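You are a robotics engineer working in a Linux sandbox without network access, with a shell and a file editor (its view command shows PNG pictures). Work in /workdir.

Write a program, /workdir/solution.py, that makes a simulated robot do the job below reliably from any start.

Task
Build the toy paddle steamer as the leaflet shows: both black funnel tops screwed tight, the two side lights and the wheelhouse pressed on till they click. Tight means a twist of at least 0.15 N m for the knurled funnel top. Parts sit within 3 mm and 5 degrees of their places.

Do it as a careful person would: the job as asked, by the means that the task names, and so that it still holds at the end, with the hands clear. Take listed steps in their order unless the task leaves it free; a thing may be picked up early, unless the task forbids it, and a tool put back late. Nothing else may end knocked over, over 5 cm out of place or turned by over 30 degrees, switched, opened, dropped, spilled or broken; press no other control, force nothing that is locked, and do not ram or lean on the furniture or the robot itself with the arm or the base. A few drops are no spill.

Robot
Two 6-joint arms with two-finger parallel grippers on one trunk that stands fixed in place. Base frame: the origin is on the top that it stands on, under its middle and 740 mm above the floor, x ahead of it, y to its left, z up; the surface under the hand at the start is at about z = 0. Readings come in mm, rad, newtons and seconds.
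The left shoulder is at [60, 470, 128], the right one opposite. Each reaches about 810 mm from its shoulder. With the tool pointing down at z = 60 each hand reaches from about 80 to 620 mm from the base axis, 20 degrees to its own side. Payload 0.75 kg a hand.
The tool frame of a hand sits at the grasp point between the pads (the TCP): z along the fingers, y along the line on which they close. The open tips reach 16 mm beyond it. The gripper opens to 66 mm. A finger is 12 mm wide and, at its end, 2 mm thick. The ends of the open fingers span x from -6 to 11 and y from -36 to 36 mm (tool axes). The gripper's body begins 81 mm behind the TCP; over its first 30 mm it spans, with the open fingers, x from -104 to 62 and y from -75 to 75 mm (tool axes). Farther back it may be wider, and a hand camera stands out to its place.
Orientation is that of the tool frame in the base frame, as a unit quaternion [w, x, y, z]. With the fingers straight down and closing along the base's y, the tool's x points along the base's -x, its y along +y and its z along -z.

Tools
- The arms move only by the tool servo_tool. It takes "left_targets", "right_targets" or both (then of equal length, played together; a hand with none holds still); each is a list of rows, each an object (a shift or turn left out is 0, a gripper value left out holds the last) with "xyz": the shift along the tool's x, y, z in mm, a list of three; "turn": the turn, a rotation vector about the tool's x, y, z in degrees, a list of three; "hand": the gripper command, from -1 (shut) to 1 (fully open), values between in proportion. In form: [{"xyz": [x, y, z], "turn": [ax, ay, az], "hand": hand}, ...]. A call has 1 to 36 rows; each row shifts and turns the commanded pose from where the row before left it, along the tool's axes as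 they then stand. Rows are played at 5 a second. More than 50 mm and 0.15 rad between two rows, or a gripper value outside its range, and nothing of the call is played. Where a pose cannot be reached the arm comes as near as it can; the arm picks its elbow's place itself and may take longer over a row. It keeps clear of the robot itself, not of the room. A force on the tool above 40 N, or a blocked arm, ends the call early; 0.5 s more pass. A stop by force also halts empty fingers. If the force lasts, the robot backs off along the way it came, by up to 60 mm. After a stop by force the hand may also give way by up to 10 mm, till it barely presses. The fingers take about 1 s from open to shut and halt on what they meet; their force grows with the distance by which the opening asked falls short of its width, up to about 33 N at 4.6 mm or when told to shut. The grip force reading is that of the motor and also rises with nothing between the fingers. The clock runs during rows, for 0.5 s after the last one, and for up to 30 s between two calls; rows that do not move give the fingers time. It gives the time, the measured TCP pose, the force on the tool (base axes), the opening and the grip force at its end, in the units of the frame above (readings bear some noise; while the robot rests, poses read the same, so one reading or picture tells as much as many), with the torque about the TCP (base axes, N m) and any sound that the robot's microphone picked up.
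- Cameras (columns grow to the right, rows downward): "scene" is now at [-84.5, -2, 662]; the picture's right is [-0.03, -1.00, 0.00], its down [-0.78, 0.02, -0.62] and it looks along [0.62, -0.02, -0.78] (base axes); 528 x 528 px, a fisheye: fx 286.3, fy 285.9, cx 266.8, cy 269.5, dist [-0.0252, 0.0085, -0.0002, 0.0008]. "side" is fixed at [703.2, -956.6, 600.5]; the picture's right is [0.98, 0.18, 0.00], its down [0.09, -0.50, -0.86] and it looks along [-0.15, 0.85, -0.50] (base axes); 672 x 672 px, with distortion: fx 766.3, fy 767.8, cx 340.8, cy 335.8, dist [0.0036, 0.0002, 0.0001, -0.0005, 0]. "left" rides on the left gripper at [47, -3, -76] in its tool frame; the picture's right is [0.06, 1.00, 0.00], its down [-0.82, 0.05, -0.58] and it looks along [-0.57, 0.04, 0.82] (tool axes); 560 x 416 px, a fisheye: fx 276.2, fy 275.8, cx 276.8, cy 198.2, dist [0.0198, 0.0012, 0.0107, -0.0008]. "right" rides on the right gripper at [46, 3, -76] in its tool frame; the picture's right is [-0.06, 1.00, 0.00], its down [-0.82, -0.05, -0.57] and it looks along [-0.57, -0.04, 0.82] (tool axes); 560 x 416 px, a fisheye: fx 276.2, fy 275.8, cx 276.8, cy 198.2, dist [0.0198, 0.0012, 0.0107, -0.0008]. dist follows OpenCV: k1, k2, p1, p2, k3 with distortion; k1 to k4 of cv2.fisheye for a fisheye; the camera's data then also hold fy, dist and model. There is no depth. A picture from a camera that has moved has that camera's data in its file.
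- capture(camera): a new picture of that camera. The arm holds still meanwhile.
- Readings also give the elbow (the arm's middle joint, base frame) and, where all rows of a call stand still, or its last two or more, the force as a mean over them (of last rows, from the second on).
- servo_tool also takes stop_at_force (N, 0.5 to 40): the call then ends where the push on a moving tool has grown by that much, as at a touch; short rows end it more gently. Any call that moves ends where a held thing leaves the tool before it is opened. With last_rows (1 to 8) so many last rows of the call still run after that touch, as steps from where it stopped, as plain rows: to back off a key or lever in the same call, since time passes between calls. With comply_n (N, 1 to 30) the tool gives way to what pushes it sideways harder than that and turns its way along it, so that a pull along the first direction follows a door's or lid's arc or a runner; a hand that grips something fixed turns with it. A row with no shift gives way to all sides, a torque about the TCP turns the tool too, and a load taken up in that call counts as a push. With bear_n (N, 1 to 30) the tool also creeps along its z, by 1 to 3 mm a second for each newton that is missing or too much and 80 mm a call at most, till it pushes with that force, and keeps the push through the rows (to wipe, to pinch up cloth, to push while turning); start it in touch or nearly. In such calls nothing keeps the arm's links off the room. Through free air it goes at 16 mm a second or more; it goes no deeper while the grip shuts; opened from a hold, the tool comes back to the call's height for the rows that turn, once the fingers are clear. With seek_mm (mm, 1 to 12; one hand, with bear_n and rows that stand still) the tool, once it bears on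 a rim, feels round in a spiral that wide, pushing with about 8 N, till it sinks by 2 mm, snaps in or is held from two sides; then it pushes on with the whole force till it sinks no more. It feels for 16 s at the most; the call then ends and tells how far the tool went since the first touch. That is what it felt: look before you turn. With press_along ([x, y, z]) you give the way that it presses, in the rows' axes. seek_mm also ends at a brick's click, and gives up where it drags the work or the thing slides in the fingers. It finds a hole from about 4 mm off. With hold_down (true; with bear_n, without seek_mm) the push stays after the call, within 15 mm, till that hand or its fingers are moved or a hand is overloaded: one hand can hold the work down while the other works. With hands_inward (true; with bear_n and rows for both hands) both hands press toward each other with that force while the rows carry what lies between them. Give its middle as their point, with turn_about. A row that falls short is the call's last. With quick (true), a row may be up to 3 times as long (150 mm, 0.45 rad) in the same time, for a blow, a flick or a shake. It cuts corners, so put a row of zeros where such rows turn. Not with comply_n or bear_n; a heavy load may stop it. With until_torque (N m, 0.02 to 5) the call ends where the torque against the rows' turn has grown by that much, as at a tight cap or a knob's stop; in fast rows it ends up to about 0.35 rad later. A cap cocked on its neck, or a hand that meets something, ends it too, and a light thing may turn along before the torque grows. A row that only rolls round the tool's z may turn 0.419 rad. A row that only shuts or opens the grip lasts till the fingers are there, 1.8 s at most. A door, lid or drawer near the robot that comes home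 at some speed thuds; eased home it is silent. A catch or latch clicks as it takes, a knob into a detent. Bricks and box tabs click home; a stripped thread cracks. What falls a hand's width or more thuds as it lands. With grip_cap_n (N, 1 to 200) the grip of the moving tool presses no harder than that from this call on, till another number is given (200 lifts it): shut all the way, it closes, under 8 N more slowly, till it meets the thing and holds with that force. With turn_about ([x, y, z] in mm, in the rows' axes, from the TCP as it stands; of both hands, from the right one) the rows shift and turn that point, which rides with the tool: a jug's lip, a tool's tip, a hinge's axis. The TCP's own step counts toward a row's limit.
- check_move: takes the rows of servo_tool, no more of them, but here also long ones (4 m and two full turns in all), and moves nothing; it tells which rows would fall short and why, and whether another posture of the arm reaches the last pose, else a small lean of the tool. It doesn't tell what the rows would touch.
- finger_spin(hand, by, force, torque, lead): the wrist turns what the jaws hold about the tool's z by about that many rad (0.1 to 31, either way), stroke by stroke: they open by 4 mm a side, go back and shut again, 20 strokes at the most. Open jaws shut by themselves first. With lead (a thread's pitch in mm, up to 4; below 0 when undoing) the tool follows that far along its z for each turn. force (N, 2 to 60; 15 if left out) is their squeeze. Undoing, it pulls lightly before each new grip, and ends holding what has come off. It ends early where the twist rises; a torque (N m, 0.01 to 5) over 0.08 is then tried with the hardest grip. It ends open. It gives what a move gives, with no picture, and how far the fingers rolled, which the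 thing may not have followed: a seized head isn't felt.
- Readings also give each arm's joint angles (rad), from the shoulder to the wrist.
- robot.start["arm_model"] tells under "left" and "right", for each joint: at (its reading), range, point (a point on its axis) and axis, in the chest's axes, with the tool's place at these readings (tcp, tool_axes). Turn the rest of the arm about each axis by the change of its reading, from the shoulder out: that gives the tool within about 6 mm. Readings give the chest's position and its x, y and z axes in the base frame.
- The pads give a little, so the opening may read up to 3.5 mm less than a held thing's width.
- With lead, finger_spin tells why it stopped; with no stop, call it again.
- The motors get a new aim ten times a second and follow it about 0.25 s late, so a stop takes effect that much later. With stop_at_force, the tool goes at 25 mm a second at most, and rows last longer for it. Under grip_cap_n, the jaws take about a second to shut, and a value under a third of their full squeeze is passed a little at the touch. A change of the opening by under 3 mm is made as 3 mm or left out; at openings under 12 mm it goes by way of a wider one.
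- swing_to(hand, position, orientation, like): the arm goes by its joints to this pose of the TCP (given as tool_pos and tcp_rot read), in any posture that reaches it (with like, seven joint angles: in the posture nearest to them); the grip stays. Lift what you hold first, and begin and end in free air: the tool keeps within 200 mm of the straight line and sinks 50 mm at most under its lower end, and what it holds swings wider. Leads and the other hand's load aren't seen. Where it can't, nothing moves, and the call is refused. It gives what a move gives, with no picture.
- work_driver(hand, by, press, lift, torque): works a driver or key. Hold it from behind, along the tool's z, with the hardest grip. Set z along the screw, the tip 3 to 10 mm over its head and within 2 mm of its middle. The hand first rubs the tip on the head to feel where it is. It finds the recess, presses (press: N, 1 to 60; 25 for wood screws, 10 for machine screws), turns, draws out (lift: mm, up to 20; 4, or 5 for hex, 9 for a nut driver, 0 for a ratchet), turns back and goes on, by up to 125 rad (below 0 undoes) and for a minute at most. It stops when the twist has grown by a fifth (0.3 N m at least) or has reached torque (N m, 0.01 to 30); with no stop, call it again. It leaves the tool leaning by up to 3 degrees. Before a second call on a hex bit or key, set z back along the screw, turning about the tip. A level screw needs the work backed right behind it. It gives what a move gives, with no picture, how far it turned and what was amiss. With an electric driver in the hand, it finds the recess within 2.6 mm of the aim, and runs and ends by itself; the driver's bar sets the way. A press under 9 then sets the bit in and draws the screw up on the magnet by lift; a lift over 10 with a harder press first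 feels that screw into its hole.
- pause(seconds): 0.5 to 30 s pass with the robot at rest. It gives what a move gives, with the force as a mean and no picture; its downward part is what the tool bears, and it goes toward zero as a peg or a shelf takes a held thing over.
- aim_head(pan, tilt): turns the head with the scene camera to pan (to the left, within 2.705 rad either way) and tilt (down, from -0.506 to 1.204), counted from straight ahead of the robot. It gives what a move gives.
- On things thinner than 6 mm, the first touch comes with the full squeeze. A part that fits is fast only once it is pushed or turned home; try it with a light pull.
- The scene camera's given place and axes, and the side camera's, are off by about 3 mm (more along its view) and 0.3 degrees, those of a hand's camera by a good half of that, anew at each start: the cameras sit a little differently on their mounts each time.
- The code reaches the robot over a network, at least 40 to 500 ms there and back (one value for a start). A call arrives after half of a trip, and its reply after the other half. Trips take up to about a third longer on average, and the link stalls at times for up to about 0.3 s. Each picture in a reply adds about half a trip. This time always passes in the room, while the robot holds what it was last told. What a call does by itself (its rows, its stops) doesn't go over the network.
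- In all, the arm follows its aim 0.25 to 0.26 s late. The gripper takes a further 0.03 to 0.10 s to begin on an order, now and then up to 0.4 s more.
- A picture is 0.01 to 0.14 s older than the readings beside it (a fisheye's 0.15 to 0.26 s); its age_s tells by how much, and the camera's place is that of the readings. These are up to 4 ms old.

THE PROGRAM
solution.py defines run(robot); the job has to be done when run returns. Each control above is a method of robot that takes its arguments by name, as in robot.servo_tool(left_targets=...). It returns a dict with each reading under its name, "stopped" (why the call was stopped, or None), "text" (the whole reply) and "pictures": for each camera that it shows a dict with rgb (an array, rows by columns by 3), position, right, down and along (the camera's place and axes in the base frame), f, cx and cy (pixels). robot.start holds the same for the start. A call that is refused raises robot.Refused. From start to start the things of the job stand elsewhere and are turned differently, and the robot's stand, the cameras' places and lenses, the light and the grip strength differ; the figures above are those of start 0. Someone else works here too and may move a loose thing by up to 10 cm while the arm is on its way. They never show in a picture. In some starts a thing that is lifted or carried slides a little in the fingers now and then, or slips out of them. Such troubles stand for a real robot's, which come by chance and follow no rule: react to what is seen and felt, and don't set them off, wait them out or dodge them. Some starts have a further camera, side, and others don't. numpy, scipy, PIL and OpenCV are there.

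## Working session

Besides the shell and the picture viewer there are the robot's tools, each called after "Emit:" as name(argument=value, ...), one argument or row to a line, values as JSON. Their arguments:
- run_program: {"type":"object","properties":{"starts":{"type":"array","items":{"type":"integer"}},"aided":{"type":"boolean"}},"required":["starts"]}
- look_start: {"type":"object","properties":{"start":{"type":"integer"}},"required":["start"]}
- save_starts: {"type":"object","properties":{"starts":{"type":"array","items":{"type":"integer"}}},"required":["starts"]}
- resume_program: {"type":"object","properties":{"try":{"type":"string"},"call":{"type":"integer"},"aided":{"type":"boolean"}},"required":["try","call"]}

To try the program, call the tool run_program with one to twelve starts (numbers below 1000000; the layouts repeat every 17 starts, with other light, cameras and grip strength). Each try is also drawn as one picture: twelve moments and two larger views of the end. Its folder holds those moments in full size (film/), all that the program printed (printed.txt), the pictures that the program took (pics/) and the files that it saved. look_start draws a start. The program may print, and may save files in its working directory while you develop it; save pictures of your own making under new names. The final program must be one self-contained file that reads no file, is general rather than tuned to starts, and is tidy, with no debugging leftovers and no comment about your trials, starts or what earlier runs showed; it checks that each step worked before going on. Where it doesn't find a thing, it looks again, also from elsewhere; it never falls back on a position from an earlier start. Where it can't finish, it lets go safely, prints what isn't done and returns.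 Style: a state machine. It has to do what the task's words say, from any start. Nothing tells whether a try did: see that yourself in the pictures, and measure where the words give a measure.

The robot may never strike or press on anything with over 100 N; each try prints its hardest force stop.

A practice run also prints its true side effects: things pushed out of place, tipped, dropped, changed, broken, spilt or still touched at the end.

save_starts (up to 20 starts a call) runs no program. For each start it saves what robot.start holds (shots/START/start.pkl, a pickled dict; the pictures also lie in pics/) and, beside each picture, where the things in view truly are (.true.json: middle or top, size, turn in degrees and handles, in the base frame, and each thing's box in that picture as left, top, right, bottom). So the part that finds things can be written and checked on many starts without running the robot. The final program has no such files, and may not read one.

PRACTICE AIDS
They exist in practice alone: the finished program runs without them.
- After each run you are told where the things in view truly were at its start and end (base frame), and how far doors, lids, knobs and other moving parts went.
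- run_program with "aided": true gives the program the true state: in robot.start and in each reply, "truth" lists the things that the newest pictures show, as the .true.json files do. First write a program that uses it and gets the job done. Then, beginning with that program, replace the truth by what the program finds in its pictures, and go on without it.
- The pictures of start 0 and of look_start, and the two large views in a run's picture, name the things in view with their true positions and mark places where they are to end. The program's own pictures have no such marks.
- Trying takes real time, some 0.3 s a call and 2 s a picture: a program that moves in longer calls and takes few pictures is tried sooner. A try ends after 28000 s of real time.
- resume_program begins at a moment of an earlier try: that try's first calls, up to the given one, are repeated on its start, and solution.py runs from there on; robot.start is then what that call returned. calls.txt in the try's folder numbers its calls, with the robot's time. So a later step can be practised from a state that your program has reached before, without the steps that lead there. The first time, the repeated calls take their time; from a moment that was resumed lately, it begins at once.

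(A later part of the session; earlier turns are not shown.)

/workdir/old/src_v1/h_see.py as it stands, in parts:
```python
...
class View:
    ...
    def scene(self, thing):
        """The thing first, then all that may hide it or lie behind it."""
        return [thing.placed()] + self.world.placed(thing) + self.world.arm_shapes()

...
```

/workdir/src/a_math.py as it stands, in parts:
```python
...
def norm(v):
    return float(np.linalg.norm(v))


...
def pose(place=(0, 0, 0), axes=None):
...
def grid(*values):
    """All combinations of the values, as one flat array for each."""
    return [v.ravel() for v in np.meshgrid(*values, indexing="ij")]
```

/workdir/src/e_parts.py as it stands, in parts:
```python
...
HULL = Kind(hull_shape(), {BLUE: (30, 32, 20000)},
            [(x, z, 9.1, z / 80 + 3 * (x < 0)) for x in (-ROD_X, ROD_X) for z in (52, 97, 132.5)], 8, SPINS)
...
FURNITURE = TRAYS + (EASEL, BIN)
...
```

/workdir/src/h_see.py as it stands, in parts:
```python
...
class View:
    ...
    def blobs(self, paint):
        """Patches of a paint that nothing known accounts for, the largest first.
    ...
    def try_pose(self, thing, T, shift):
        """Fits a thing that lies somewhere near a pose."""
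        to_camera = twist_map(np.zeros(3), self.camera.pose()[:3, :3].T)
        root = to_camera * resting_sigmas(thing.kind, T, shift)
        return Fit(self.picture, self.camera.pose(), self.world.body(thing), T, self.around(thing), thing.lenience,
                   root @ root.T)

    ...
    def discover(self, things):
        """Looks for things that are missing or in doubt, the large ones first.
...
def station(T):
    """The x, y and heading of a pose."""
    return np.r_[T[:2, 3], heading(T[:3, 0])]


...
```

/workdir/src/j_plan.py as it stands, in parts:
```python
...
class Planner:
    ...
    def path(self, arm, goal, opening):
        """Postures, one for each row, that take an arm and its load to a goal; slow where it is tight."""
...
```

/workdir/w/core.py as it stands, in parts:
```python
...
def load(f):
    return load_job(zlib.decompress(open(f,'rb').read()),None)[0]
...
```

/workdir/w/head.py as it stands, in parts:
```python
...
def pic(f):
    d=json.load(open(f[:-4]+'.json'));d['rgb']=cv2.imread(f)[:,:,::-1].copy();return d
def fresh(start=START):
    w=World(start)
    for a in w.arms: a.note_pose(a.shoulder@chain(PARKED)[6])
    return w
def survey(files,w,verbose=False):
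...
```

View /workdir/w/h0.png

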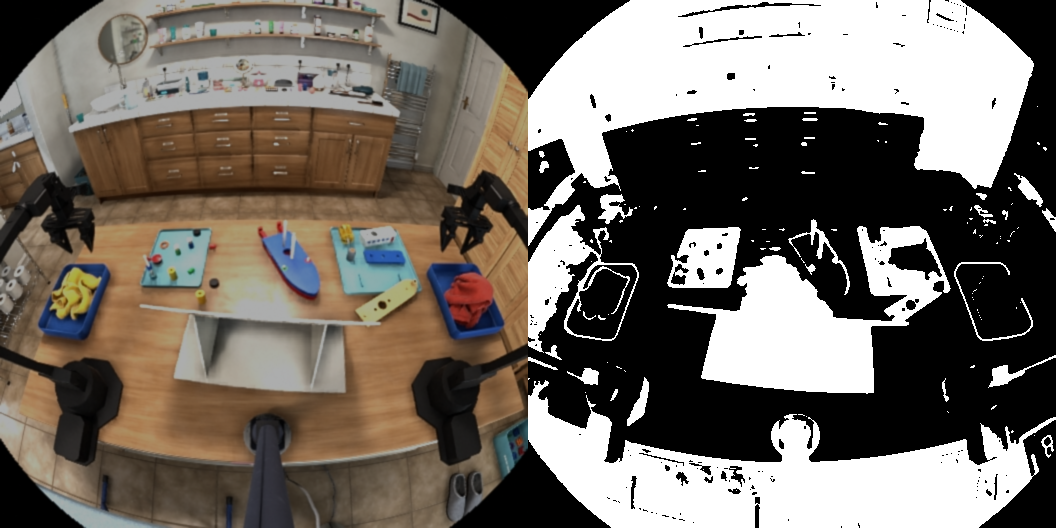

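```bash
cd /workdir; sed -n 1,191p src/e_parts.py; cat src/i_world.py; cat src/d_edges.py
```

```text
# ---------------------------------------------------------------------------
# The toy's parts (x toward the bow, z up), how they rest and how to hold them
# ---------------------------------------------------------------------------

DOWN = turn(1, np.pi)
SPINS = turn(2, rad(np.arange(0, 360, 15)))
HALF_TURNS = turn(2, np.array([0, np.pi]))
NO_TURN = np.eye(4)[None]
PAD_MIDDLE = 3.0


class Kind:
    """A sort of thing: its shape, the patches of paint that give it away, and its grips.

    A patch is {paint: (x, z, area)}. A pinch is (x, z, width, dislike); depth is how far
    along the fingers it lies. A thing without spins is round, and with a length it can also
    be held end to end. Rough is how far the shape may be from the real one.
    """

    def __init__(self, shape, patches, pinches=(), depth=13, spins=None, rests=(), rough=0.15, length=0,
                 across=PAD_MIDDLE, hover=45.0):
        self.shape, self.patches, self.rough, self.hover = shape, patches, rough, hover
        self.large = bool(shape.radius > 65)
        self.round = spins is None and bool(pinches)
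        self.same = SPINS if self.round else NO_TURN
        self.rests = [raised(T, -apply(T, shape.points)[:, 2].min()) for T in rests or [np.eye(4)]]
        self.probes = shape.points[np.unique(shape.points // 9, axis=0, return_index=True)[1]]
        if pinches:
            spins = NO_TURN if spins is None else spins
            tilts = rad(np.arange(-140, 141, 10) if self.round else np.arange(-60, 61, 10))
            pinch, spin, tilt = grid(np.arange(len(pinches)), np.arange(len(spins)), tilts)
            x, z, self.widths, self.dislikes = np.array(pinches, float)[pinch].T
            self.grips = pose(np.c_[x, 0 * x, z]) @ spins[spin] @ turn(1, -tilt) @ DOWN
            if length:
                ends = pose((0, 0, length / 2)) @ turn(0, np.array([1, -1]) * np.pi / 2) @ DOWN
                self.grips = np.concatenate([self.grips, ends])
                self.widths, self.dislikes = np.r_[self.widths, length, length], np.r_[self.dislikes, 1, 1]
            self.grips = self.grips @ pose((-across, 0, -depth))

    def landings(self, rest):
        """Tilts from a resting pose at which a thing may be let go, with their costs; it rights itself."""
        if not self.round or rest[2, 2] < 0.5:
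            return [(UPRIGHT, 0.5 * self.round)]
        radius = self.shape.high[0]
        angle = min(0.35, 0.55 * np.arctan2(radius, self.shape.centre[2]))
        return [(UPRIGHT, 0)] + [(raised(turn(1, side * angle), radius * np.sin(angle)), 0.8) for side in (-1, 1)]


UPRIGHT, LYING, INVERTED = np.eye(4), turn(1, np.pi / 2), turn(1, np.pi)
ROD_X, ROD_TOP, TRAY_FLOOR = 28, 134.5, 4
ROD_HOLES = [(-ROD_X, 0, 4.9, HOLE), (ROD_X, 0, 4.9, HOLE)]
BOILER_HOLE = (0, 0, 14.7, HOLE)


def hull_shape():
    plan = np.array(mirrored([(-88, 50), (75, 50), (95, 48), (117, 42.7), (140, 33.1), (156, 23.3),
                              (165, 16.3), (174.8, 0)]))
    inset = np.c_[np.where(plan[:, 0] > 150, 1, -1 * (plan[:, 0] < 0)), np.sign(plan[:, 1])]
    solids = [prism(plan, 20.4, 33, BLUE, BOILER_HOLE, (57, 40, 9.3, RED), (57, -40, 9.3, GREEN)),
              prism(plan - inset, 0, 30, RED)]
    for side in (-1, 1):
        fork = (side * 28.4, side * 41.3)
        solids += [box((-144, -88), fork, (6.5, 24.5), RED), box((-144, -134.5), fork, (24.5, 37), RED),
                   box((-123, -88), fork, (24.5, 32.5), RED), rod(3.1, 33, 42, STEEL, 57, side * 40),
                   Lathe([(0, 33, STEEL), (4.55, 33, STEEL), (4.55, 123, STEEL), (4, 124, STEEL),
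                          (4, ROD_TOP - 1, STEEL), (3, ROD_TOP, STEEL), (0, ROD_TOP, STEEL)], side * ROD_X, 0, 3)]
    return Shape(*solids)


def deck_shape():
    plan = mirrored([(-82.2, 29.2), (110, 29.2), (124, 27.9), (135, 23.8), (147, 16.6), (154, 9.8), (158.8, 0)])
    socket = Lathe([(0, 8, TAN), (7.6, 8, TAN), (7.6, 27.4, TAN), (4.3, 27.4, TAN), (0, 27.4, HOLE)], 139.3)
    return Shape(prism(plan, 0, 8, TAN, BOILER_HOLE, *ROD_HOLES), socket,
                 rod(3, 8, 15.7, TAN, -69), rod(3, 8, 15.7, TAN, 108))


def tray_shape(x, y, *fittings):
    walls = [box((12 - x, x - 12), (side * y, side * (y - 3)), (1, 13.1), TEAL, spacing=7) for side in (-1, 1)]
    walls += [box((side * x, side * (x - 3)), (12 - y, y - 12), (1, 13.1), TEAL, spacing=7) for side in (-1, 1)]
    corner = np.array([x, y]) - [(0, 12), (3, 12), (3.5, 3.5), (12, 3), (12, 0)]
    walls += [prism(corner * sides, 1, 13.1, TEAL, spacing=7) for sides in mirrored([(-1, 1), (1, 1)])]
    return Shape(prism(rounded(-x, x, y, 12), 0, TRAY_FLOOR, TEAL, spacing=7), *walls, *fittings)


def lathe(*profile, spacing=2.0):
    return Shape(Lathe(profile, spacing=spacing))


def flat_pinches(places, middle, z, width):
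    return [(x, z, width, ((x - middle) / 45) ** 2) for x in places]


def light_kind(paint):
    shape = lathe((0, 0, HOLE), (7.9, 0, HOLE), (7.9, 15, paint), (5.8, 21.7, paint), (0, 22.8, paint), spacing=1.5)
    return Kind(shape, {paint: (0, 11, 300)}, [(0, 10, 16, 0)], rests=[UPRIGHT, LYING], length=22.8)


def figure_kind(paint, cap):
    shape = lathe((0, 0, paint), (9.25, 0, paint), (9.25, 14.4, paint), (7.2, 24, paint), (8, 26.5, SKIN),
                  (8, 32, SKIN), (8.4, 32.1, WHITE), (cap, 37.5, WHITE), (0, 37.5, WHITE))
    return Kind(shape, {paint: (0, 11, 280)}, [(0, 13, 18.5, 0), (0, 33, 16.5, 1.5)], rests=[UPRIGHT, LYING])


def mast_shape():
    pole = Lathe([(0, 0, PALE), (4, 0, PALE), (4, 46, PALE), (9, 46, BLUE), (9, 57.8, BLUE),
                  (4, 57.8, BLUE), (4, 99, PALE), (3, 100, PALE), (0, 100, PALE)])
    flag = [(x, y, z) for x, z in ((-3, 77), (-3, 96), (-25, 85.5), (-25, 86.5)) for y in (-0.7, 0.7)]
    return Shape(pole, Block(flag, RED, spacing=1.2))


HULL = Kind(hull_shape(), {BLUE: (30, 32, 20000)},
            [(x, z, 9.1, z / 80 + 3 * (x < 0)) for x in (-ROD_X, ROD_X) for z in (52, 97, 132.5)], 8, SPINS)
BOILER = Kind(lathe((0, 0, GREY), (13.8, 0, GREY), (13.8, 35.5, GREY), (10.8, 41, GREY), (6.1, 41, GREY),
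                    (0, 41, ORANGE)),
              {ORANGE: (0, 41, 115), GREY: (0, 21, 950)}, [(0, 31, 28, 0)], rests=[UPRIGHT, LYING])
WHEEL = Kind(Shape(rod(23.2, -24.7, 24.7, YELLOW, spacing=3), rod(4.1, 24.7, 41, WHITE), rod(4.1, -41, -24.7, WHITE)),
             {YELLOW: (0, 0, 2200)}, [(0, 0, 46, 0)], depth=3, rests=[LYING], rough=0.3)
WHEEL.same = np.concatenate([SPINS, INVERTED @ SPINS])
DECK = Kind(deck_shape(), {TAN: (35, 7, 11000)}, flat_pinches(range(-60, 106, 15), 35, 3.5, 58.4), 15, HALF_TURNS)
CABIN = Kind(Shape(prism(rounded(-46.2, 88.1, 23.2, 6), 0, 34, WHITE, BOILER_HOLE, *ROD_HOLES)),
             {WHITE: (23, 25, 6500)}, flat_pinches(range(-30, 76, 15), 25, 22, 46.4), 13, HALF_TURNS)
ROOF = Kind(Shape(prism(rounded(-52, 94.1, 28, 7.7), 0, 7.2, BLUE, *ROD_HOLES), rod(3.8, 7.2, 17.3, BLUE, 72)),
            {BLUE: (21, 6, 7500)}, flat_pinches(range(-30, 76, 15), 21, 3.0, 56), 15, HALF_TURNS)
FUNNEL = Kind(lathe((0, 0, HOLE), (5, 0, HOLE), (11.8, 0, YELLOW), (11.8, 39, YELLOW), (10.8, 40, YELLOW),
                    (5, 40, YELLOW), (0, 40, HOLE)),
              {YELLOW: (0, 20, 800)}, [(0, 24, 23.6, 0)], rests=[UPRIGHT, LYING])
TOP = Kind(lathe(*[(r, z, GLOSSY_BLACK) for r, z in ((0, 0), (14.25, 0), (14.25, 14.5), (13.2, 15.5), (0, 15.5))]),
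           {BLACK: (0, 8, 720), GLOSSY_BLACK: (0, 8, 720)}, [(0, 8, 28.5, 0)], depth=11, rests=[UPRIGHT, LYING],
           across=0, hover=30)
HOUSE = Kind(lathe((0, 0, PALE), (16.4, 0, PALE), (16.4, 11.7, PALE), (16.4, 21.6, BLACK), (16.4, 24.2, PALE),
                   (17.4, 24.2, RED), (17.4, 25.4, RED), (8.3, 29, RED), (0, 29.8, RED)),
             {RED: (0, 27, 780)}, [(0, 12, 32.8, 0)], rests=[UPRIGHT, LYING])
RING = Kind(lathe(*[(12.7 + 4.5 * np.sin(a), 4.5 - 4.5 * np.cos(a), ORANGE) for a in np.linspace(0, 2 * np.pi, 17)]),
            {ORANGE: (0, 4.5, 650)}, [(0, 3.5, 34, 0)], depth=15)
MAST = Kind(mast_shape(), {BLUE: (0, 52, 250)}, [(0, 51, 18, 0), (0, 70, 8, 1.5)], spins=SPINS)
SMALL_TRAY = Kind(tray_shape(130.3, 100.2, rod(9, 4, 24, TEAL, -92, 60)), {TEAL: (0, 5, 42000)}, rough=3)
BIG_TRAY = Kind(tray_shape(145, 133.2), {TEAL: (0, 5, 50000)}, rough=3)
EASEL = Kind(Shape(box((0, 188), (-210, 210), (0, 2), PALE, spacing=8),
                   Block([(x + t, y, z) for x, z in ((188, 0), (44, 260)) for t in (0, 3) for y in (-210, 210)],
                         PALE, spacing=8)), {PALE: (70, 2, 55000)}, rough=3)
BIN = Kind(Shape(Block([(x, y, 0) for x, y in rounded(-119, 119, 77, 20)]
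                       + [(x, y, 60) for x, y in rounded(-135, 135, 106, 25)], BLUE, spacing=8),
                 box((-115, 115), (-85, 85), (55, 72), UNSEEN, spacing=30)), {BLUE: (0, 35, 35000)}, rough=5)
TRAYS, PLATES = (SMALL_TRAY, BIG_TRAY), (DECK, ROOF)
FURNITURE = TRAYS + (EASEL, BIN)

THINGS = {
    "hull": HULL, "big tray": BIG_TRAY, "small tray": SMALL_TRAY, "easel": EASEL, "first bin": BIN, "second bin": BIN,
    "boiler": BOILER, "paddle wheel": WHEEL, "deck": DECK, "cabin": CABIN, "roof": ROOF,
    "green light": light_kind(GREEN), "red light": light_kind(RED), "aft funnel": FUNNEL, "fore funnel": FUNNEL,
    "aft top": TOP, "fore top": TOP, "wheelhouse": HOUSE, "sailor": figure_kind(GREEN, 6.6),
    "captain": figure_kind(BLUE, 8.3), "life ring": RING, "mast": MAST,
}


class Step:
    """One step of the leaflet: a part's seat on another, and how far it slides down to get there.

    Drop is how much of that way it may go on its own where the fingers cannot follow.
    """

    def __init__(self, part, base, place, slide, fastening=None, drop=0, axes=UPRIGHT):
        self.part, self.base, self.seat = part, base, pose(place) @ axes
        self.slide, self.fastening, self.drop = slide, fastening, drop
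        self.care = 6 if fastening else 1


PRESSED, SCREWED = "pressed", "screwed"
HULL_STEPS = [
    Step("boiler", "hull", (0, 0, 20.4), 12.6, drop=8),
    Step("paddle wheel", "hull", (-128.2, 0, 29), 30, axes=turn(0, np.pi / 2)),
    Step("green light", "hull", (57, -40, 33), 9, PRESSED),
    Step("red light", "hull", (57, 40, 33), 9, PRESSED),
    Step("deck", "hull", (0, 0, 33.6), ROD_TOP - 33.6, drop=8),
    Step("cabin", "hull", (0, 0, 41.7), ROD_TOP - 41.7),
    Step("roof", "hull", (0, 0, 76.2), ROD_TOP - 76.2, drop=4),
]
TOPSIDE_STEPS = [
    Step("aft funnel", "hull", (-ROD_X, 0, 83.5), ROD_TOP - 83.5),
    Step("fore funnel", "hull", (ROD_X, 0, 83.5), ROD_TOP - 83.5),
    Step("aft top", "hull", (-ROD_X, 0, 123.5), ROD_TOP - 123.5, SCREWED),
    Step("fore top", "hull", (ROD_X, 0, 123.5), ROD_TOP - 123.5, SCREWED),
    Step("wheelhouse", "roof", (72, 0, 7.2), 10.1, PRESSED),
    Step("sailor", "deck", (-69, 0, 8), 7.7),
    Step("captain", "deck", (108, 0, 8), 7.7),
    Step("life ring", "deck", (139.3, 0, 8), 19.4, drop=12),
    Step("mast", "deck", (139.3, 0, 8), 19.4),
]
STEPS = HULL_STEPS + TOPSIDE_STEPS


# ---------------------------------------------------------------------------
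# The world as the robot knows it
# ---------------------------------------------------------------------------

class World:
    def __init__(self, start):
        self.belief = Belief()
        self.arms = [Arm(self.belief, name, start) for name in ("left", "right")]
        self.head = Frame(self.belief, sigma=sigmas(3.5, 0.006))
        self.things = {name: Thing(self.belief, name, kind) for name, kind in THINGS.items()}
        self.hull = self.things["hull"]
        self.gains = {}

    def other(self, arm):
        return self.arms[self.arms[0] is arm]

    def known(self, *left_out):
        return [thing for thing in self.things.values()
                if thing.found and thing not in left_out and (self.hull.found or not thing.rides_on(self.hull))]

    def family(self, thing):
        """A thing and all that rides on it."""
        return [thing] + [other for other in self.things.values() if other.found and other.rides_on(thing)]

    def body(self, thing):
        return [(member.kind.shape, inverse(thing.pose()) @ member.pose()) for member in self.family(thing)]

    def placed(self, *left_out):
        return [thing.placed() for thing in self.known(*left_out)]

    def seat(self, step):
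        """Where a step's part belongs, even if the part that carries it is not on the boat yet."""
        base = self.things[step.base]
        if base is self.hull or base.rides_on(self.hull):
            return base.pose() @ step.seat
        return self.seat(next(earlier for earlier in STEPS if earlier.part == step.base)) @ step.seat

    def seated(self, step):
        """Whether a step's part is where it belongs."""
        thing, seat = self.things[step.part], self.seat(step)
        twist = difference(thing.pose(), seat)
        axis = min(between(thing.pose()[:3, 2], (seat @ same)[:3, 2]) for same in thing.kind.same)
        return norm(twist[:3]) < 2.5 and (axis if thing.kind.round else norm(twist[3:])) < 0.07

    def likely_place(self, thing):
        """Where a thing was last, or else the middle of the tray for things of its size."""
        if thing.pose()[:3, 3].any():
            return np.r_[apply(thing.pose(), thing.kind.shape.centre)[:2], 15]
        tray = self.things["big tray" if thing.kind.large or thing.kind in (BOILER, WHEEL) else "small tray"]
        return np.r_[tray.pose()[:2, 3], 15] if tray.found and thing is not self.hull else np.array([500.0, 0, 15])

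    def arm_shapes(self):
        return [pair for arm in self.arms for pair in arm.placed()]

    def floor(self, place):
        """The height of the table, tray or boat on which something at this place would lie."""
        trays = [thing.placed() for thing in self.known() if thing.kind in TRAYS]
        boat = [thing.placed() for thing in self.known() if thing in self.family(self.hull)]
        rays = unit(np.array([(x, y, -1000.0) for x in (-7, 0, 7) for y in (-7, 0, 7)]))
        tray, boat = (1000 - np.minimum(Hits(below, np.r_[place[:2], 1000], rays).depth, 1000)
                      for below in (trays, boat))
        return np.median(np.maximum(np.minimum(tray, TRAY_FLOOR), boat))

    def doubt_trays(self):
        """Allows for a shove that the trays may have had."""
        for thing in self.known():
            if thing.kind in TRAYS:
                thing.loosen(sigmas((4, 4, 0), (0, 0, 0.02)))

    def tray_wall_under(self, thing):
        """The tray whose wall a round thing stands astride of, if any."""
        T = thing.pose()
        for tray in self.known() if thing.kind.round and T[2, 2] > 0.9 and T[2, 3] < 9 else ():
            beyond = np.abs(apply(inverse(tray.pose()), T[:3, 3])) - tray.kind.shape.high
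            if tray.kind in TRAYS and -6.5 < beyond[:2].max() < 3.5:
                return tray
        return None

    def view(self, name, data):
        """Takes in a picture from the head's camera or a hand's."""
        picture = Picture(data)
        arm = next((arm for arm in self.arms if arm.name == name), None)
        if arm:
            arm.note_pose(picture.read_pose @ inverse(arm.mount))
            camera = arm.camera
        else:
            camera = self.head
            camera.put(None, picture.read_pose, sigmas(3.5, 0.006))
        gain, weight = self.gains.get(name, (np.ones(3), 0))
        placed = [thing.placed() for thing in self.known() if thing.kind not in TRAYS] + self.arm_shapes()
        new_gain, new_weight = picture.cast(camera.pose(), gain, placed)
        self.gains[name] = gain + (new_gain - gain) * new_weight / (weight + new_weight), min(weight + new_weight, 8)
        picture.balance(self.gains[name][0])
        view = View(self, camera, picture)
        if arm and not arm.calibrated and arm.width > FULL_OPENING - 0.5:
            view.calibrate(arm)
        return view


# ---------------------------------------------------------------------------
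# Edges: where a model says they are, and where the picture has them
# ---------------------------------------------------------------------------

class Outline:
    """The visible edge points of the first of the placed shapes, with the paint on either side."""

    def __init__(self, picture, camera, placed, spacing, side=1.6):
        shape, T = placed[0]
        self.picture = picture
        eye = camera[:3, 3]
        found = [solid.edges(apply(inverse(T), eye)) for solid in shape.solids]
        rows = np.vstack([rows[seen] for rows, seen in found])
        owner = np.concatenate([np.full(seen.sum(), n) for n, (_, seen) in enumerate(found)])
        self.points, self.tangents = rows[:, :3], rows[:, 3:]
        self.move(inverse(camera) @ T)
        keep = np.flatnonzero(picture.inside(self.pixels))
        direction = heading(self.across[keep]) % np.pi // 0.8
        cells = (self.pixels[keep] // spacing) @ [4, 4000] + direction
        keep = keep[np.unique(cells, return_index=True)[1]] if spacing > 3 else keep
        pixels, across = self.pixels[keep], self.across[keep]
        probes = picture.rays(np.vstack([pixels - side * across, pixels + side * across]))
        hits = Hits(placed, eye, probes @ camera[:3, :3].T)
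        depth, paint, rise, body, solid = (
            v.reshape(2, -1) for v in (hits.depth, hits.paint, hits.rise, hits.body, hits.solid))
        own = (body == 0) & (solid == owner[keep])
        distance = np.linalg.norm(self.seen_at[keep], axis=1)
        hidden = (depth < distance - np.where(own, 12, 2.5)).any(0) | (paint == UNSEEN).any(0)
        shaded = own.all(0) & (np.abs(rise[0] - rise[1]) > 0.7) & (paint[0] > UNSEEN)
        useful = own.any(0) & ~hidden & ((paint[0] != paint[1]) | shaded) & (paint.max(0) > UNSEEN)
        cells = (pixels // spacing) @ [400, 400000] + paint.T @ [1, 20]
        chosen = np.flatnonzero(useful)[np.unique(cells[useful], return_index=True)[1]]
        self.rows = keep[chosen]
        self.points, self.tangents = self.points[self.rows], self.tangents[self.rows]
        self.paint, self.own = paint[:, chosen], body[:, chosen] == 0
        self.step = np.where(self.paint[0] == self.paint[1], np.sign(rise[1] - rise[0])[chosen], 0)
        self.move(inverse(camera) @ T)

    def __len__(self):
        return len(self.points)

    def move(self, in_camera):
        """Projects the points anew, for another pose of the shape in the camera's frame."""
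        self.seen_at = apply(in_camera, self.points)
        self.pixels = self.picture.project(self.seen_at)
        run = self.picture.project(self.seen_at + 0.1 * self.tangents @ in_camera[:3, :3].T) - self.pixels
        self.across = unit(run[:, ::-1] * [1, -1])

    def slopes(self):
        """Pixels across each edge for one mm along each axis of the camera."""
        moved = self.picture.project(self.seen_at + 0.01 * np.eye(3)[:, None])
        return ((moved - self.pixels) * self.across).sum(2).T * 100

    def agreement(self, pixels, *sides):
        """How well the paints on both sides fit, for edges at pixels (..., point, 2), at the best of some distances."""
        fit = 1.0
        for a, b in ((0, 1), (1, 0)):
            at = pixels + (a - b) * np.reshape(sides, (-1,) + (1,) * pixels.ndim) * self.across
            match = self.picture.matches(self.paint[a], at)
            unlike = 1 - self.picture.matches(self.paint[b], at)
            known = self.paint[a] > UNSEEN
            background = np.maximum(match, (0.4 + 0.5 * self.picture.matches(SHADOW, at)) * unlike)
            other = np.where(self.own[a] | (self.paint[a] == self.paint[b]), match, background)
            fit = fit * np.where(known, other, np.where(self.paint[a] == HOLE, 0.6 + 0.4 * unlike, unlike)).max(0)
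        return fit

    def measure(self, reach):
        """Offsets of the picture's edges along the normals, how sure each is, and whether it is lit."""
        steps = np.arange(-reach - 1.5, reach + 1.6, 0.5)
        line = self.pixels + steps[:, None, None] * self.across
        run = self.across[:, ::-1] * [0.8, -0.8]
        strip = sum(self.picture.colours(line + k * run) for k in (-1, 0, 1)) / 3
        change = strip[2:] - strip[:-2]
        strength = np.linalg.norm(change, axis=2) / np.sqrt(np.abs(strip[1:-1].max(2)) + 0.15)
        darker_hole = (self.paint[0] == HOLE) * 1.0 - (self.paint[1] == HOLE)
        wanted = np.where(np.maximum(*self.paint) == WHITE, self.step + darker_hole, self.step)
        before, middle, after = strength[:-2], strength[1:-1], strength[2:]
        peak = (middle > before) & (middle >= after) & (change[1:-1].sum(2) * wanted >= 0)
        offsets = steps[2:-2, None] + 0.25 * (before - after) / np.minimum(before - 2 * middle + after, -1e-9)
        sure = peak * middle ** 2 / (middle ** 2 + 0.06 ** 2) * self.agreement(line[2:-2], 2.0, 3.5)
        best = (sure * np.exp(-0.5 * (steps[2:-2, None] / reach) ** 2)).argmax(0)
        column = np.arange(len(self))
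        sure = sure[best, column]
        lit = np.maximum(np.clip(strip.max((0, 2)) / 0.12 - 0.6, 0, 1), sure)
        return np.where(sure > 0.15, offsets[best, column], 0), np.where(sure > 0.15, sure, 0), lit
```

```bash
cd /workdir/w; cat > head2.py <<'E'
from head import *
w=fresh()
f=sorted(glob.glob('/workdir/runs/041_start103/pics/*_scene.png'))[1]
view=w.view('scene',pic(f));eye=view.camera.pose()[:3,3]
for c,rays,whole in view.blobs(PALE):
    if c<2000: continue
    pts=eye+rays*((2-eye[2])/rays[:,2:]);m=pts.mean(0)
    print(c,m.round(),c*(norm(m-eye)/view.picture.focal[0])**2/55000,pts.min(0).round(),pts.max(0).round())
print(json.load(open(glob.glob('/workdir/shots/103/pics/*scene.true.json')[0])))
E
python head2.py; ls /workdir/shots | tr '\n' ' '; ls /workdir/runs | awk -F_ '{print $1}' | uniq -c | tail -15
```

```text
31545.66 [-140.   13.    2.] 3.1096831285578874 [-258. -584.    2.] [ 30. 824.   2.]
20633.0 [313. -58.   2.] 2.74746480481763 [ 116. -498.    2.] [700. 334.   2.]
3778.5066666666667 [442. 952.   2.] 1.358984143034385 [192. 569.   2.] [ 854. 1144.    2.]
3145.0 [553. 292.   2.] 0.6480849189751934 [426. 191.   2.] [704. 407.   2.]
{'time_s': 0.0, 'things': [{'name': 'steamer hull', 'centre': [524.0, -70.0, 68.0], 'size': [318.0, 100.0, 135.0], 'yaw': -157.0, 'tilt': 0, 'foot_top_z': [0.0, 135.0], 'box': [255, 239, 318, 318]}, {'name': 'toy boiler', 'centre': [537.0, -270.0, 25.0], 'size': [28.0, 28.0, 41.0], 'yaw': 90.0, 'tilt': 0, 'foot_top_z': [4.0, 45.0], 'box': [343, 264, 354, 279]}, {'name': 'paddle wheel', 'centre': [632.0, -272.0, 27.0], 'size': [47.0, 47.0, 82.0], 'yaw': 90.0, 'tilt': 90, 'foot_top_z': [4.0, 51.0]}, {'name': 'steamer deck', 'centre': [363.0, -365.0, 24.0], 'size': [240.0, 58.0, 28.0], 'yaw': -62.0, 'tilt': 7, 'foot_top_z':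 [0.0, 48.0], 'box': [352, 294, 415, 344]}, {'name': 'steamer cabin', 'centre': [632.0, -393.0, 21.0], 'size': [134.0, 46.0, 34.0], 'yaw': -76.0, 'tilt': 0, 'foot_top_z': [4.0, 38.0], 'box': [356, 242, 393, 263]}, {'name': 'cabin roof', 'centre': [537.0, -393.0, 21.0], 'size': [146.0, 56.0, 18.0], 'yaw': 90.0, 'tilt': 0, 'foot_top_z': [12.0, 30.0], 'box': [361, 266, 403, 280]}, {'name': 'steamer funnel', 'centre': [457.0, 287.0, 24.0], 'size': [24.0, 23.0, 40.0], 'yaw': -179.0, 'tilt': 0, 'foot_top_z': [4.0, 44.0], 'box': [165, 285, 175, 300]}, {'name': 'steamer funnel', 'centre': [374.0, 185.0, 20.0], 'size': [24.0, 23.0, 40.0], 'yaw': -7.0, 'tilt': 0, 'foot_top_z': [0.0, 40.0], 'box': [194, 308, 204, 323]}, {'name': 'life ring', 'centre': [602.0, 356.0, 9.0], 'size': [35.0, 33.0, 9.0], 'yaw': -40.0, 'tilt': 0, 'foot_top_z': [4.0, 13.0]}, {'name': 'flag mast', 'centre': [458.0, 357.0, 54.0], 'size': [18.0, 18.0, 100.0], 'yaw': 90.0, 'tilt': 0, 'foot_top_z': [4.0, 104.0], 'box': [141, 273, 151, 293]}, {'name': 'toy captain', 'centre': [593.0, 255.0, 23.0], 'size': [19.0, 19.0, 38.0], 'yaw': 121.0, 'tilt': 0, 'foot_top_z': [4.0, 42.0]}, {'name': 'toy sailor', 'centre': [562.0, 295.0, 23.0], 'size': [19.0, 19.0, 38.0], 'yaw': 134.0, 'tilt': 0, 'foot_top_z': [4.0, 42.0], 'box': [172, 263, 179, 275]}, {'name': 'knurled funnel top', 'centre': [435.0, 156.0, 8.0], 'size': [29.0, 29.0, 16.0], 'yaw': 50.0, 'tilt': 0, 'foot_top_z': [0.0, 16.0], 'box': [207, 297, 217, 307]}, {'name': 'knurled funnel top', 'centre': [657.0, 246.0, 12.0], 'size': [29.0, 29.0, 16.0], 'yaw': 103.0, 'tilt': 0, 'foot_top_z': [4.0, 20.0]}, {'name': 'red side light', 'centre': [590.0, 180.0, 8.0], 'size': [16.0, 16.0, 23.0], 'yaw': 100.0, 'tilt': 90, 'foot_top_z': [0.0, 16.0]}, {'name': 'green side light',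 'centre': [481.0, 233.0, 12.0], 'size': [16.0, 16.0, 23.0], 'yaw': 135.0, 'tilt': 90, 'foot_top_z': [4.0, 20.0]}]}
0 1 10 103 11 12 13 14 15 16 2 200 201 202 203 204 205 206 207 208 209 210 211 212 213 214 215 216 217 218 3 4 5 6 7 8 9      12 027
      1 028
      1 029
      1 030
      1 031
     12 032
      1 033
      1 034
      1 035
      1 036
      1 037
      1 038
     12 039
     12 040
     12 041
```

```bash
cd /workdir/w; cat > head3.py <<'E'
from head import *
import time
out={}
runs=sorted(glob.glob('/workdir/runs/0[34]*_start*'))
runs=[r for r in runs if int(os.path.basename(r)[:3])>=39]
for r in runs[int(sys.argv[1])::2]:
    fs=sorted(glob.glob(r+'/pics/*_scene.png'))[1:]
    if not fs: continue
    w=fresh();t=time.time()
    n,wanted=survey(fs[:4],w)
    print(os.path.basename(r),len(fs),n,'%.1fs'%(time.time()-t),w.gains['scene'][0],' '.join('%s:%s'%(t.name[:3],'%.2f'%t.trust if t.found else '--') for t in wanted),station(w.things['easel'].pose()),flush=True)
E
(python head3.py 0 > h3a.txt &  python head3.py 1 > h3b.txt; wait); cat h3a.txt h3b.txt | sort
```

```text
039_start60 1 1 1.2s [1.07 1.01 0.96] hul:0.59 big:0.43 sma:0.73 eas:0.87 fir:0.44 sec:0.48 [93.22 91.09  0.  ]
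039_start61 1 1 1.4s [1.   0.99 0.97] hul:0.59 big:0.43 sma:0.75 eas:0.87 fir:0.53 sec:0.47 [104.25  25.66  -0.02]
039_start62 1 1 1.9s [1.   1.02 1.04] hul:0.61 big:0.57 sma:0.72 eas:0.76 fir:0.42 sec:0.48 [110.7  149.53  -0.02]
039_start63 1 1 1.5s [0.91 0.95 0.99] hul:0.56 big:0.34 sma:0.68 eas:0.82 fir:0.54 sec:0.45 [97.7  10.05  0.01]
039_start65 1 1 1.4s [1.03 1.03 1.05] hul:0.49 big:0.43 sma:0.61 eas:0.91 fir:0.46 sec:0.42 [ 88.83 -70.39   0.07]
039_start66 1 1 1.5s [1.01 1.   1.  ] hul:0.51 big:0.37 sma:0.65 eas:0.86 fir:0.49 sec:0.46 [100.01  40.06   0.06]
039_start68 1 1 2.1s [1.05 1.04 1.04] hul:0.58 big:0.37 sma:0.70 eas:0.78 fir:0.46 sec:0.50 [119.78  34.93  -0.17]
039_start69 1 1 1.3s [0.91 0.92 0.92] hul:0.59 big:0.42 sma:0.73 eas:0.77 fir:0.49 sec:0.40 [125.98  26.01  -0.09]
039_start74 1 1 1.3s [0.95 0.95 0.95] hul:0.61 big:0.43 sma:0.66 eas:0.92 fir:0.52 sec:0.47 [ 83.42 -32.76  -0.08]
039_start75 1 1 1.3s [1.13 1.1  1.11] hul:0.59 big:0.40 sma:0.68 eas:0.90 fir:0.49 sec:0.46 [109.53  43.2   -0.12]
039_start76 1 1 1.6s [1.29 1.26 1.26] hul:0.65 big:0.48 sma:0.67 eas:0.88 fir:0.44 sec:0.51 [102.94  27.55  -0.1 ]
039_start84 2 1 1.8s [1.33 1.28 1.26] hul:0.64 big:0.41 sma:0.76 eas:0.85 fir:0.59 sec:0.45 [153.79 -42.15  -0.02]
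040_start101 1 1 1.6s [0.97 0.99 1.  ] hul:0.60 big:-- sma:0.75 eas:0.78 fir:0.48 sec:0.37 [161.56 -45.9   -0.03]
040_start85 1 1 1.4s [1.15 1.1  1.06] hul:0.54 big:0.39 sma:0.72 eas:0.75 fir:0.44 sec:0.51 [122.17  38.21  -0.16]
040_start86 1 1 2.4s [1.08 1.02 0.98] hul:0.59 big:0.40 sma:0.75 eas:0.76 fir:0.53 sec:0.43 [121.34  24.23  -0.09]
040_start87 1 1 2.4s [0.97 0.98 0.98] hul:0.63 big:0.42 sma:0.65 eas:0.68 fir:0.46 sec:0.41 [ 121.87 -182.92    0.03]
040_start88 1 1 2.9s [0.92 0.96 0.98] hul:0.52 big:0.35 sma:0.68 eas:0.70 fir:0.44 sec:0.45 [101.63   2.88  -0.11]
040_start89 1 1 2.1s [1.03 0.99 0.98] hul:0.54 big:0.38 sma:0.76 eas:0.77 fir:0.52 sec:0.53 [113.83  10.92  -0.06]
040_start91 1 1 3.2s [1.06 1.06 1.09] hul:0.62 big:0.49 sma:0.69 eas:0.92 fir:0.49 sec:0.52 [ 85.99 -39.45  -0.07]
040_start92 1 1 1.3s [1.11 1.14 1.16] hul:0.56 big:0.36 sma:0.73 eas:0.88 fir:0.45 sec:0.35 [106.22  47.19  -0.13]
040_start93 1 1 1.3s [1.07 1.04 1.05] hul:0.62 big:0.49 sma:0.68 eas:0.88 fir:0.40 sec:0.49 [106.57  26.13  -0.1 ]
040_start94 1 1 3.3s [1.06 1.07 1.08] hul:0.52 big:0.41 sma:0.66 eas:0.84 fir:0.38 sec:0.45 [97.98 97.27  0.  ]
040_start96 1 1 1.7s [1.07 1.04 1.03] hul:0.63 big:0.56 sma:0.66 eas:0.75 fir:0.52 sec:0.47 [108.83 146.55  -0.02]
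040_start98 1 1 1.3s [0.99 1.   1.02] hul:0.57 big:0.39 sma:0.68 eas:0.83 fir:0.49 sec:0.41 [150.94 -24.46   0.01]
041_start102 1 1 1.8s [0.93 0.91 0.88] hul:0.50 big:0.42 sma:0.70 eas:0.76 fir:0.52 sec:0.53 [120.79  40.6   -0.17]
041_start103 4 4 3.4s [0.67 0.68 0.68] hul:0.51 big:0.34 sma:0.69 eas:-- fir:0.43 sec:0.51 [0. 0. 0.]
041_start104 1 1 2.3s [0.98 1.   0.98] hul:0.66 big:0.33 sma:0.70 eas:0.68 fir:0.50 sec:0.51 [ 121.6  -182.13    0.03]
041_start105 1 1 2.1s [0.95 0.95 0.96] hul:0.61 big:0.37 sma:0.75 eas:0.86 fir:0.44 sec:0.47 [98.19 11.15 -0.1 ]
041_start106 1 1 1.8s [1.09 1.07 1.05] hul:0.52 big:0.36 sma:0.75 eas:0.76 fir:0.48 sec:0.45 [116.94  13.07  -0.05]
041_start107 1 1 2.6s [1.11 1.1  1.09] hul:0.62 big:0.35 sma:0.74 eas:0.77 fir:0.53 sec:0.51 [106.55 -66.38  -0.07]
041_start108 2 1 1.8s [0.76 0.78 0.79] hul:0.56 big:0.42 sma:0.64 eas:0.72 fir:0.43 sec:0.37 [ 92.69 -37.77  -0.08]
041_start109 1 1 2.5s [1.19 1.16 1.14] hul:0.58 big:0.40 sma:0.69 eas:0.87 fir:0.41 sec:0.44 [109.76  49.2   -0.14]
041_start110 1 1 1.8s [0.87 0.88 0.88] hul:0.64 big:0.48 sma:0.65 eas:0.88 fir:0.48 sec:0.52 [108.01  29.17  -0.1 ]
041_start111 1 1 1.7s [0.99 0.99 0.99] hul:0.57 big:0.38 sma:0.71 eas:0.85 fir:0.43 sec:0.45 [90.15 89.65 -0.  ]
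041_start112 1 1 1.3s [0.9  0.95 0.98] hul:0.60 big:0.42 sma:0.76 eas:0.86 fir:0.45 sec:0.46 [104.72  23.23  -0.01]
041_start113 1 1 1.2s [1.01 1.03 1.05] hul:0.65 big:0.61 sma:0.71 eas:0.84 fir:0.42 sec:0.42 [109.1  149.81  -0.02]
```

```bash
cd /workdir/w; grep -n "def resting_sigmas" -A14 ../src/*.py; cat > head4.py <<'E'
from head import *
import time
runs=sorted(glob.glob('/workdir/runs/04[01]_start*'))
for r in runs[int(sys.argv[1])::2]:
    fs=sorted(glob.glob(r+'/pics/*_scene.png'))[1:]
    w=fresh();t=time.time()
    wanted=[t for t in w.things.values() if t.kind in FURNITURE+(HULL,)]
    view=w.view('scene',pic(fs[0]));view.discover(wanted)
    e=w.things['easel'];ref=station(e.pose());e.found=False
    t=time.time()
    x,y=grid(np.arange(40,341,75),np.arange(-400,401,80))
    fits=sorted([view.try_pose(e,pose((a,b,0)),35) for a,b in zip(x,y)],key=lambda f:-f.score*(f.count>80))
    good=[f for f in fits if norm(station(f.pose())[:2]-station(fits[0].pose())[:2])<15]
    bad=[f for f in fits if f not in good]
    print(os.path.basename(r),'%.1fs'%(time.time()-t),ref,station(fits[0].pose()),'%.2f'%fits[0].score,int(fits[0].count),len(good),'next %.2f'%bad[0].score,station(bad[0].pose()),flush=True)
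E
(python head4.py 0 > h3a.txt &  python head4.py 1 > h3b.txt; wait); cat h3a.txt h3b.txt | sort
```

```text
../src/f_belief.py:97:def resting_sigmas(kind, T, shift):
../src/f_belief.py-98-    """How far a thing at rest may be from a guess; plates may lie across ribs and rims, and dropped things lean."""
../src/f_belief.py-99-    if min(abs(between(T[:3, 2], UP) - between(rest[:3, 2], UP)) for rest in kind.rests) > 0.15:
../src/f_belief.py-100-        return sigmas(shift, 0.1)
../src/f_belief.py-101-    yaw = 0.001 if kind.round and abs(T[2, 2]) > 0.7 else 0.12 if kind.large else 0.3
../src/f_belief.py-102-    if kind in PLATES:
../src/f_belief.py-103-        return sigmas((shift, shift, 5), (0.06, 0.06, yaw))
../src/f_belief.py-104-    if kind.round:
../src/f_belief.py-105-        return sigmas((shift, shift, 0.6), (0.02, 0.02, yaw))
../src/f_belief.py-106-    return sigmas((shift, shift, 0.3), (0.003, 0.003, yaw))
040_start101 2.3s [161.56 -45.9   -0.03] [161.36 -45.73  -0.03] 0.78 219 11 next 0.51 [163.5   20.72  -0.03]
040_start85 2.5s [122.17  38.21  -0.16] [121.39  37.99  -0.16] 0.86 161 12 next 0.50 [106.69 -44.53  -0.16]
040_start86 2.3s [121.34  24.23  -0.09] [120.97  24.35  -0.09] 0.77 199 12 next 0.47 [128.47 109.73  -0.09]
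040_start87 2.3s [ 121.87 -182.92    0.03] [ 121.6  -182.6     0.03] 0.69 194 9 next 0.58 [ 125.37 -285.17    0.03]
040_start88 2.4s [101.63   2.88  -0.11] [101.26   3.44  -0.11] 0.77 155 11 next 0.51 [104.56  41.5   -0.11]
040_start89 4.2s [113.83  10.92  -0.06] [113.57  11.3   -0.06] 0.78 192 10 next 0.49 [116.22  62.38  -0.06]
040_start91 3.5s [ 85.99 -39.45  -0.07] [ 85.81 -39.24  -0.07] 0.93 132 9 next 0.51 [ 81.72 -83.57  -0.08]
040_start92 4.8s [106.22  47.19  -0.13] [105.1   46.21  -0.12] 0.88 157 8 next 0.55 [100.36   0.03  -0.12]
040_start93 2.2s [106.57  26.13  -0.1 ] [105.67  25.76  -0.1 ] 0.88 160 9 next 0.51 [113.41 109.77  -0.1 ]
040_start94 2.5s [97.98 97.27  0.  ] [97.38 97.48 -0.  ] 0.84 158 9 next 0.55 [ 98.16 191.3   -0.  ]
040_start96 2.1s [108.83 146.55  -0.02] [108.5  146.35  -0.02] 0.84 161 10 next 0.65 [112.26 348.09  -0.02]
040_start98 3.5s [150.94 -24.46   0.01] [150.65 -24.25   0.01] 0.83 211 13 next 0.53 [ 151.54 -160.82    0.01]
041_start102 2.4s [120.79  40.6   -0.17] [119.7   39.84  -0.16] 0.85 160 12 next 0.50 [108.11 -23.41  -0.16]
041_start103 2.1s [0. 0. 0.] [124.59  25.25  -0.08] 0.69 201 11 next 0.39 [131.41 109.98  -0.09]
041_start104 2.3s [ 121.6  -182.13    0.03] [ 121.31 -181.71    0.02] 0.68 199 9 next 0.56 [ 124.09 -282.59    0.03]
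041_start105 2.2s [98.19 11.15 -0.1 ] [97.66 11.28 -0.1 ] 0.86 151 9 next 0.53 [105.83  95.35  -0.11]
041_start106 2.5s [116.94  13.07  -0.05] [116.63  13.61  -0.06] 0.79 200 11 next 0.46 [121.07  97.81  -0.06]
041_start107 2.3s [106.55 -66.38  -0.07] [106.32 -66.19  -0.07] 0.88 158 11 next 0.53 [ 101.64 -124.05   -0.07]
041_start108 2.1s [ 92.69 -37.77  -0.08] [ 92.31 -37.79  -0.08] 0.80 154 12 next 0.43 [  75.88 -242.77   -0.08]
041_start109 2.2s [109.76  49.2   -0.14] [108.49  48.48  -0.13] 0.87 159 9 next 0.54 [119.18 132.95  -0.13]
041_start110 2.1s [108.01  29.17  -0.1 ] [106.9   28.6   -0.09] 0.88 156 9 next 0.64 [114.19 113.54  -0.09]
041_start111 2.2s [90.15 89.65 -0.  ] [89.84 89.12  0.  ] 0.93 128 9 next 0.53 [ 88.31 173.34   0.  ]
041_start112 2.6s [104.72  23.23  -0.01] [103.76  23.35  -0.01] 0.86 168 8 next 0.51 [106.46 109.24  -0.02]
041_start113 2.4s [109.1  149.81  -0.02] [108.73 150.05  -0.02] 0.85 175 12 next 0.59 [112.79 378.64  -0.02]
```

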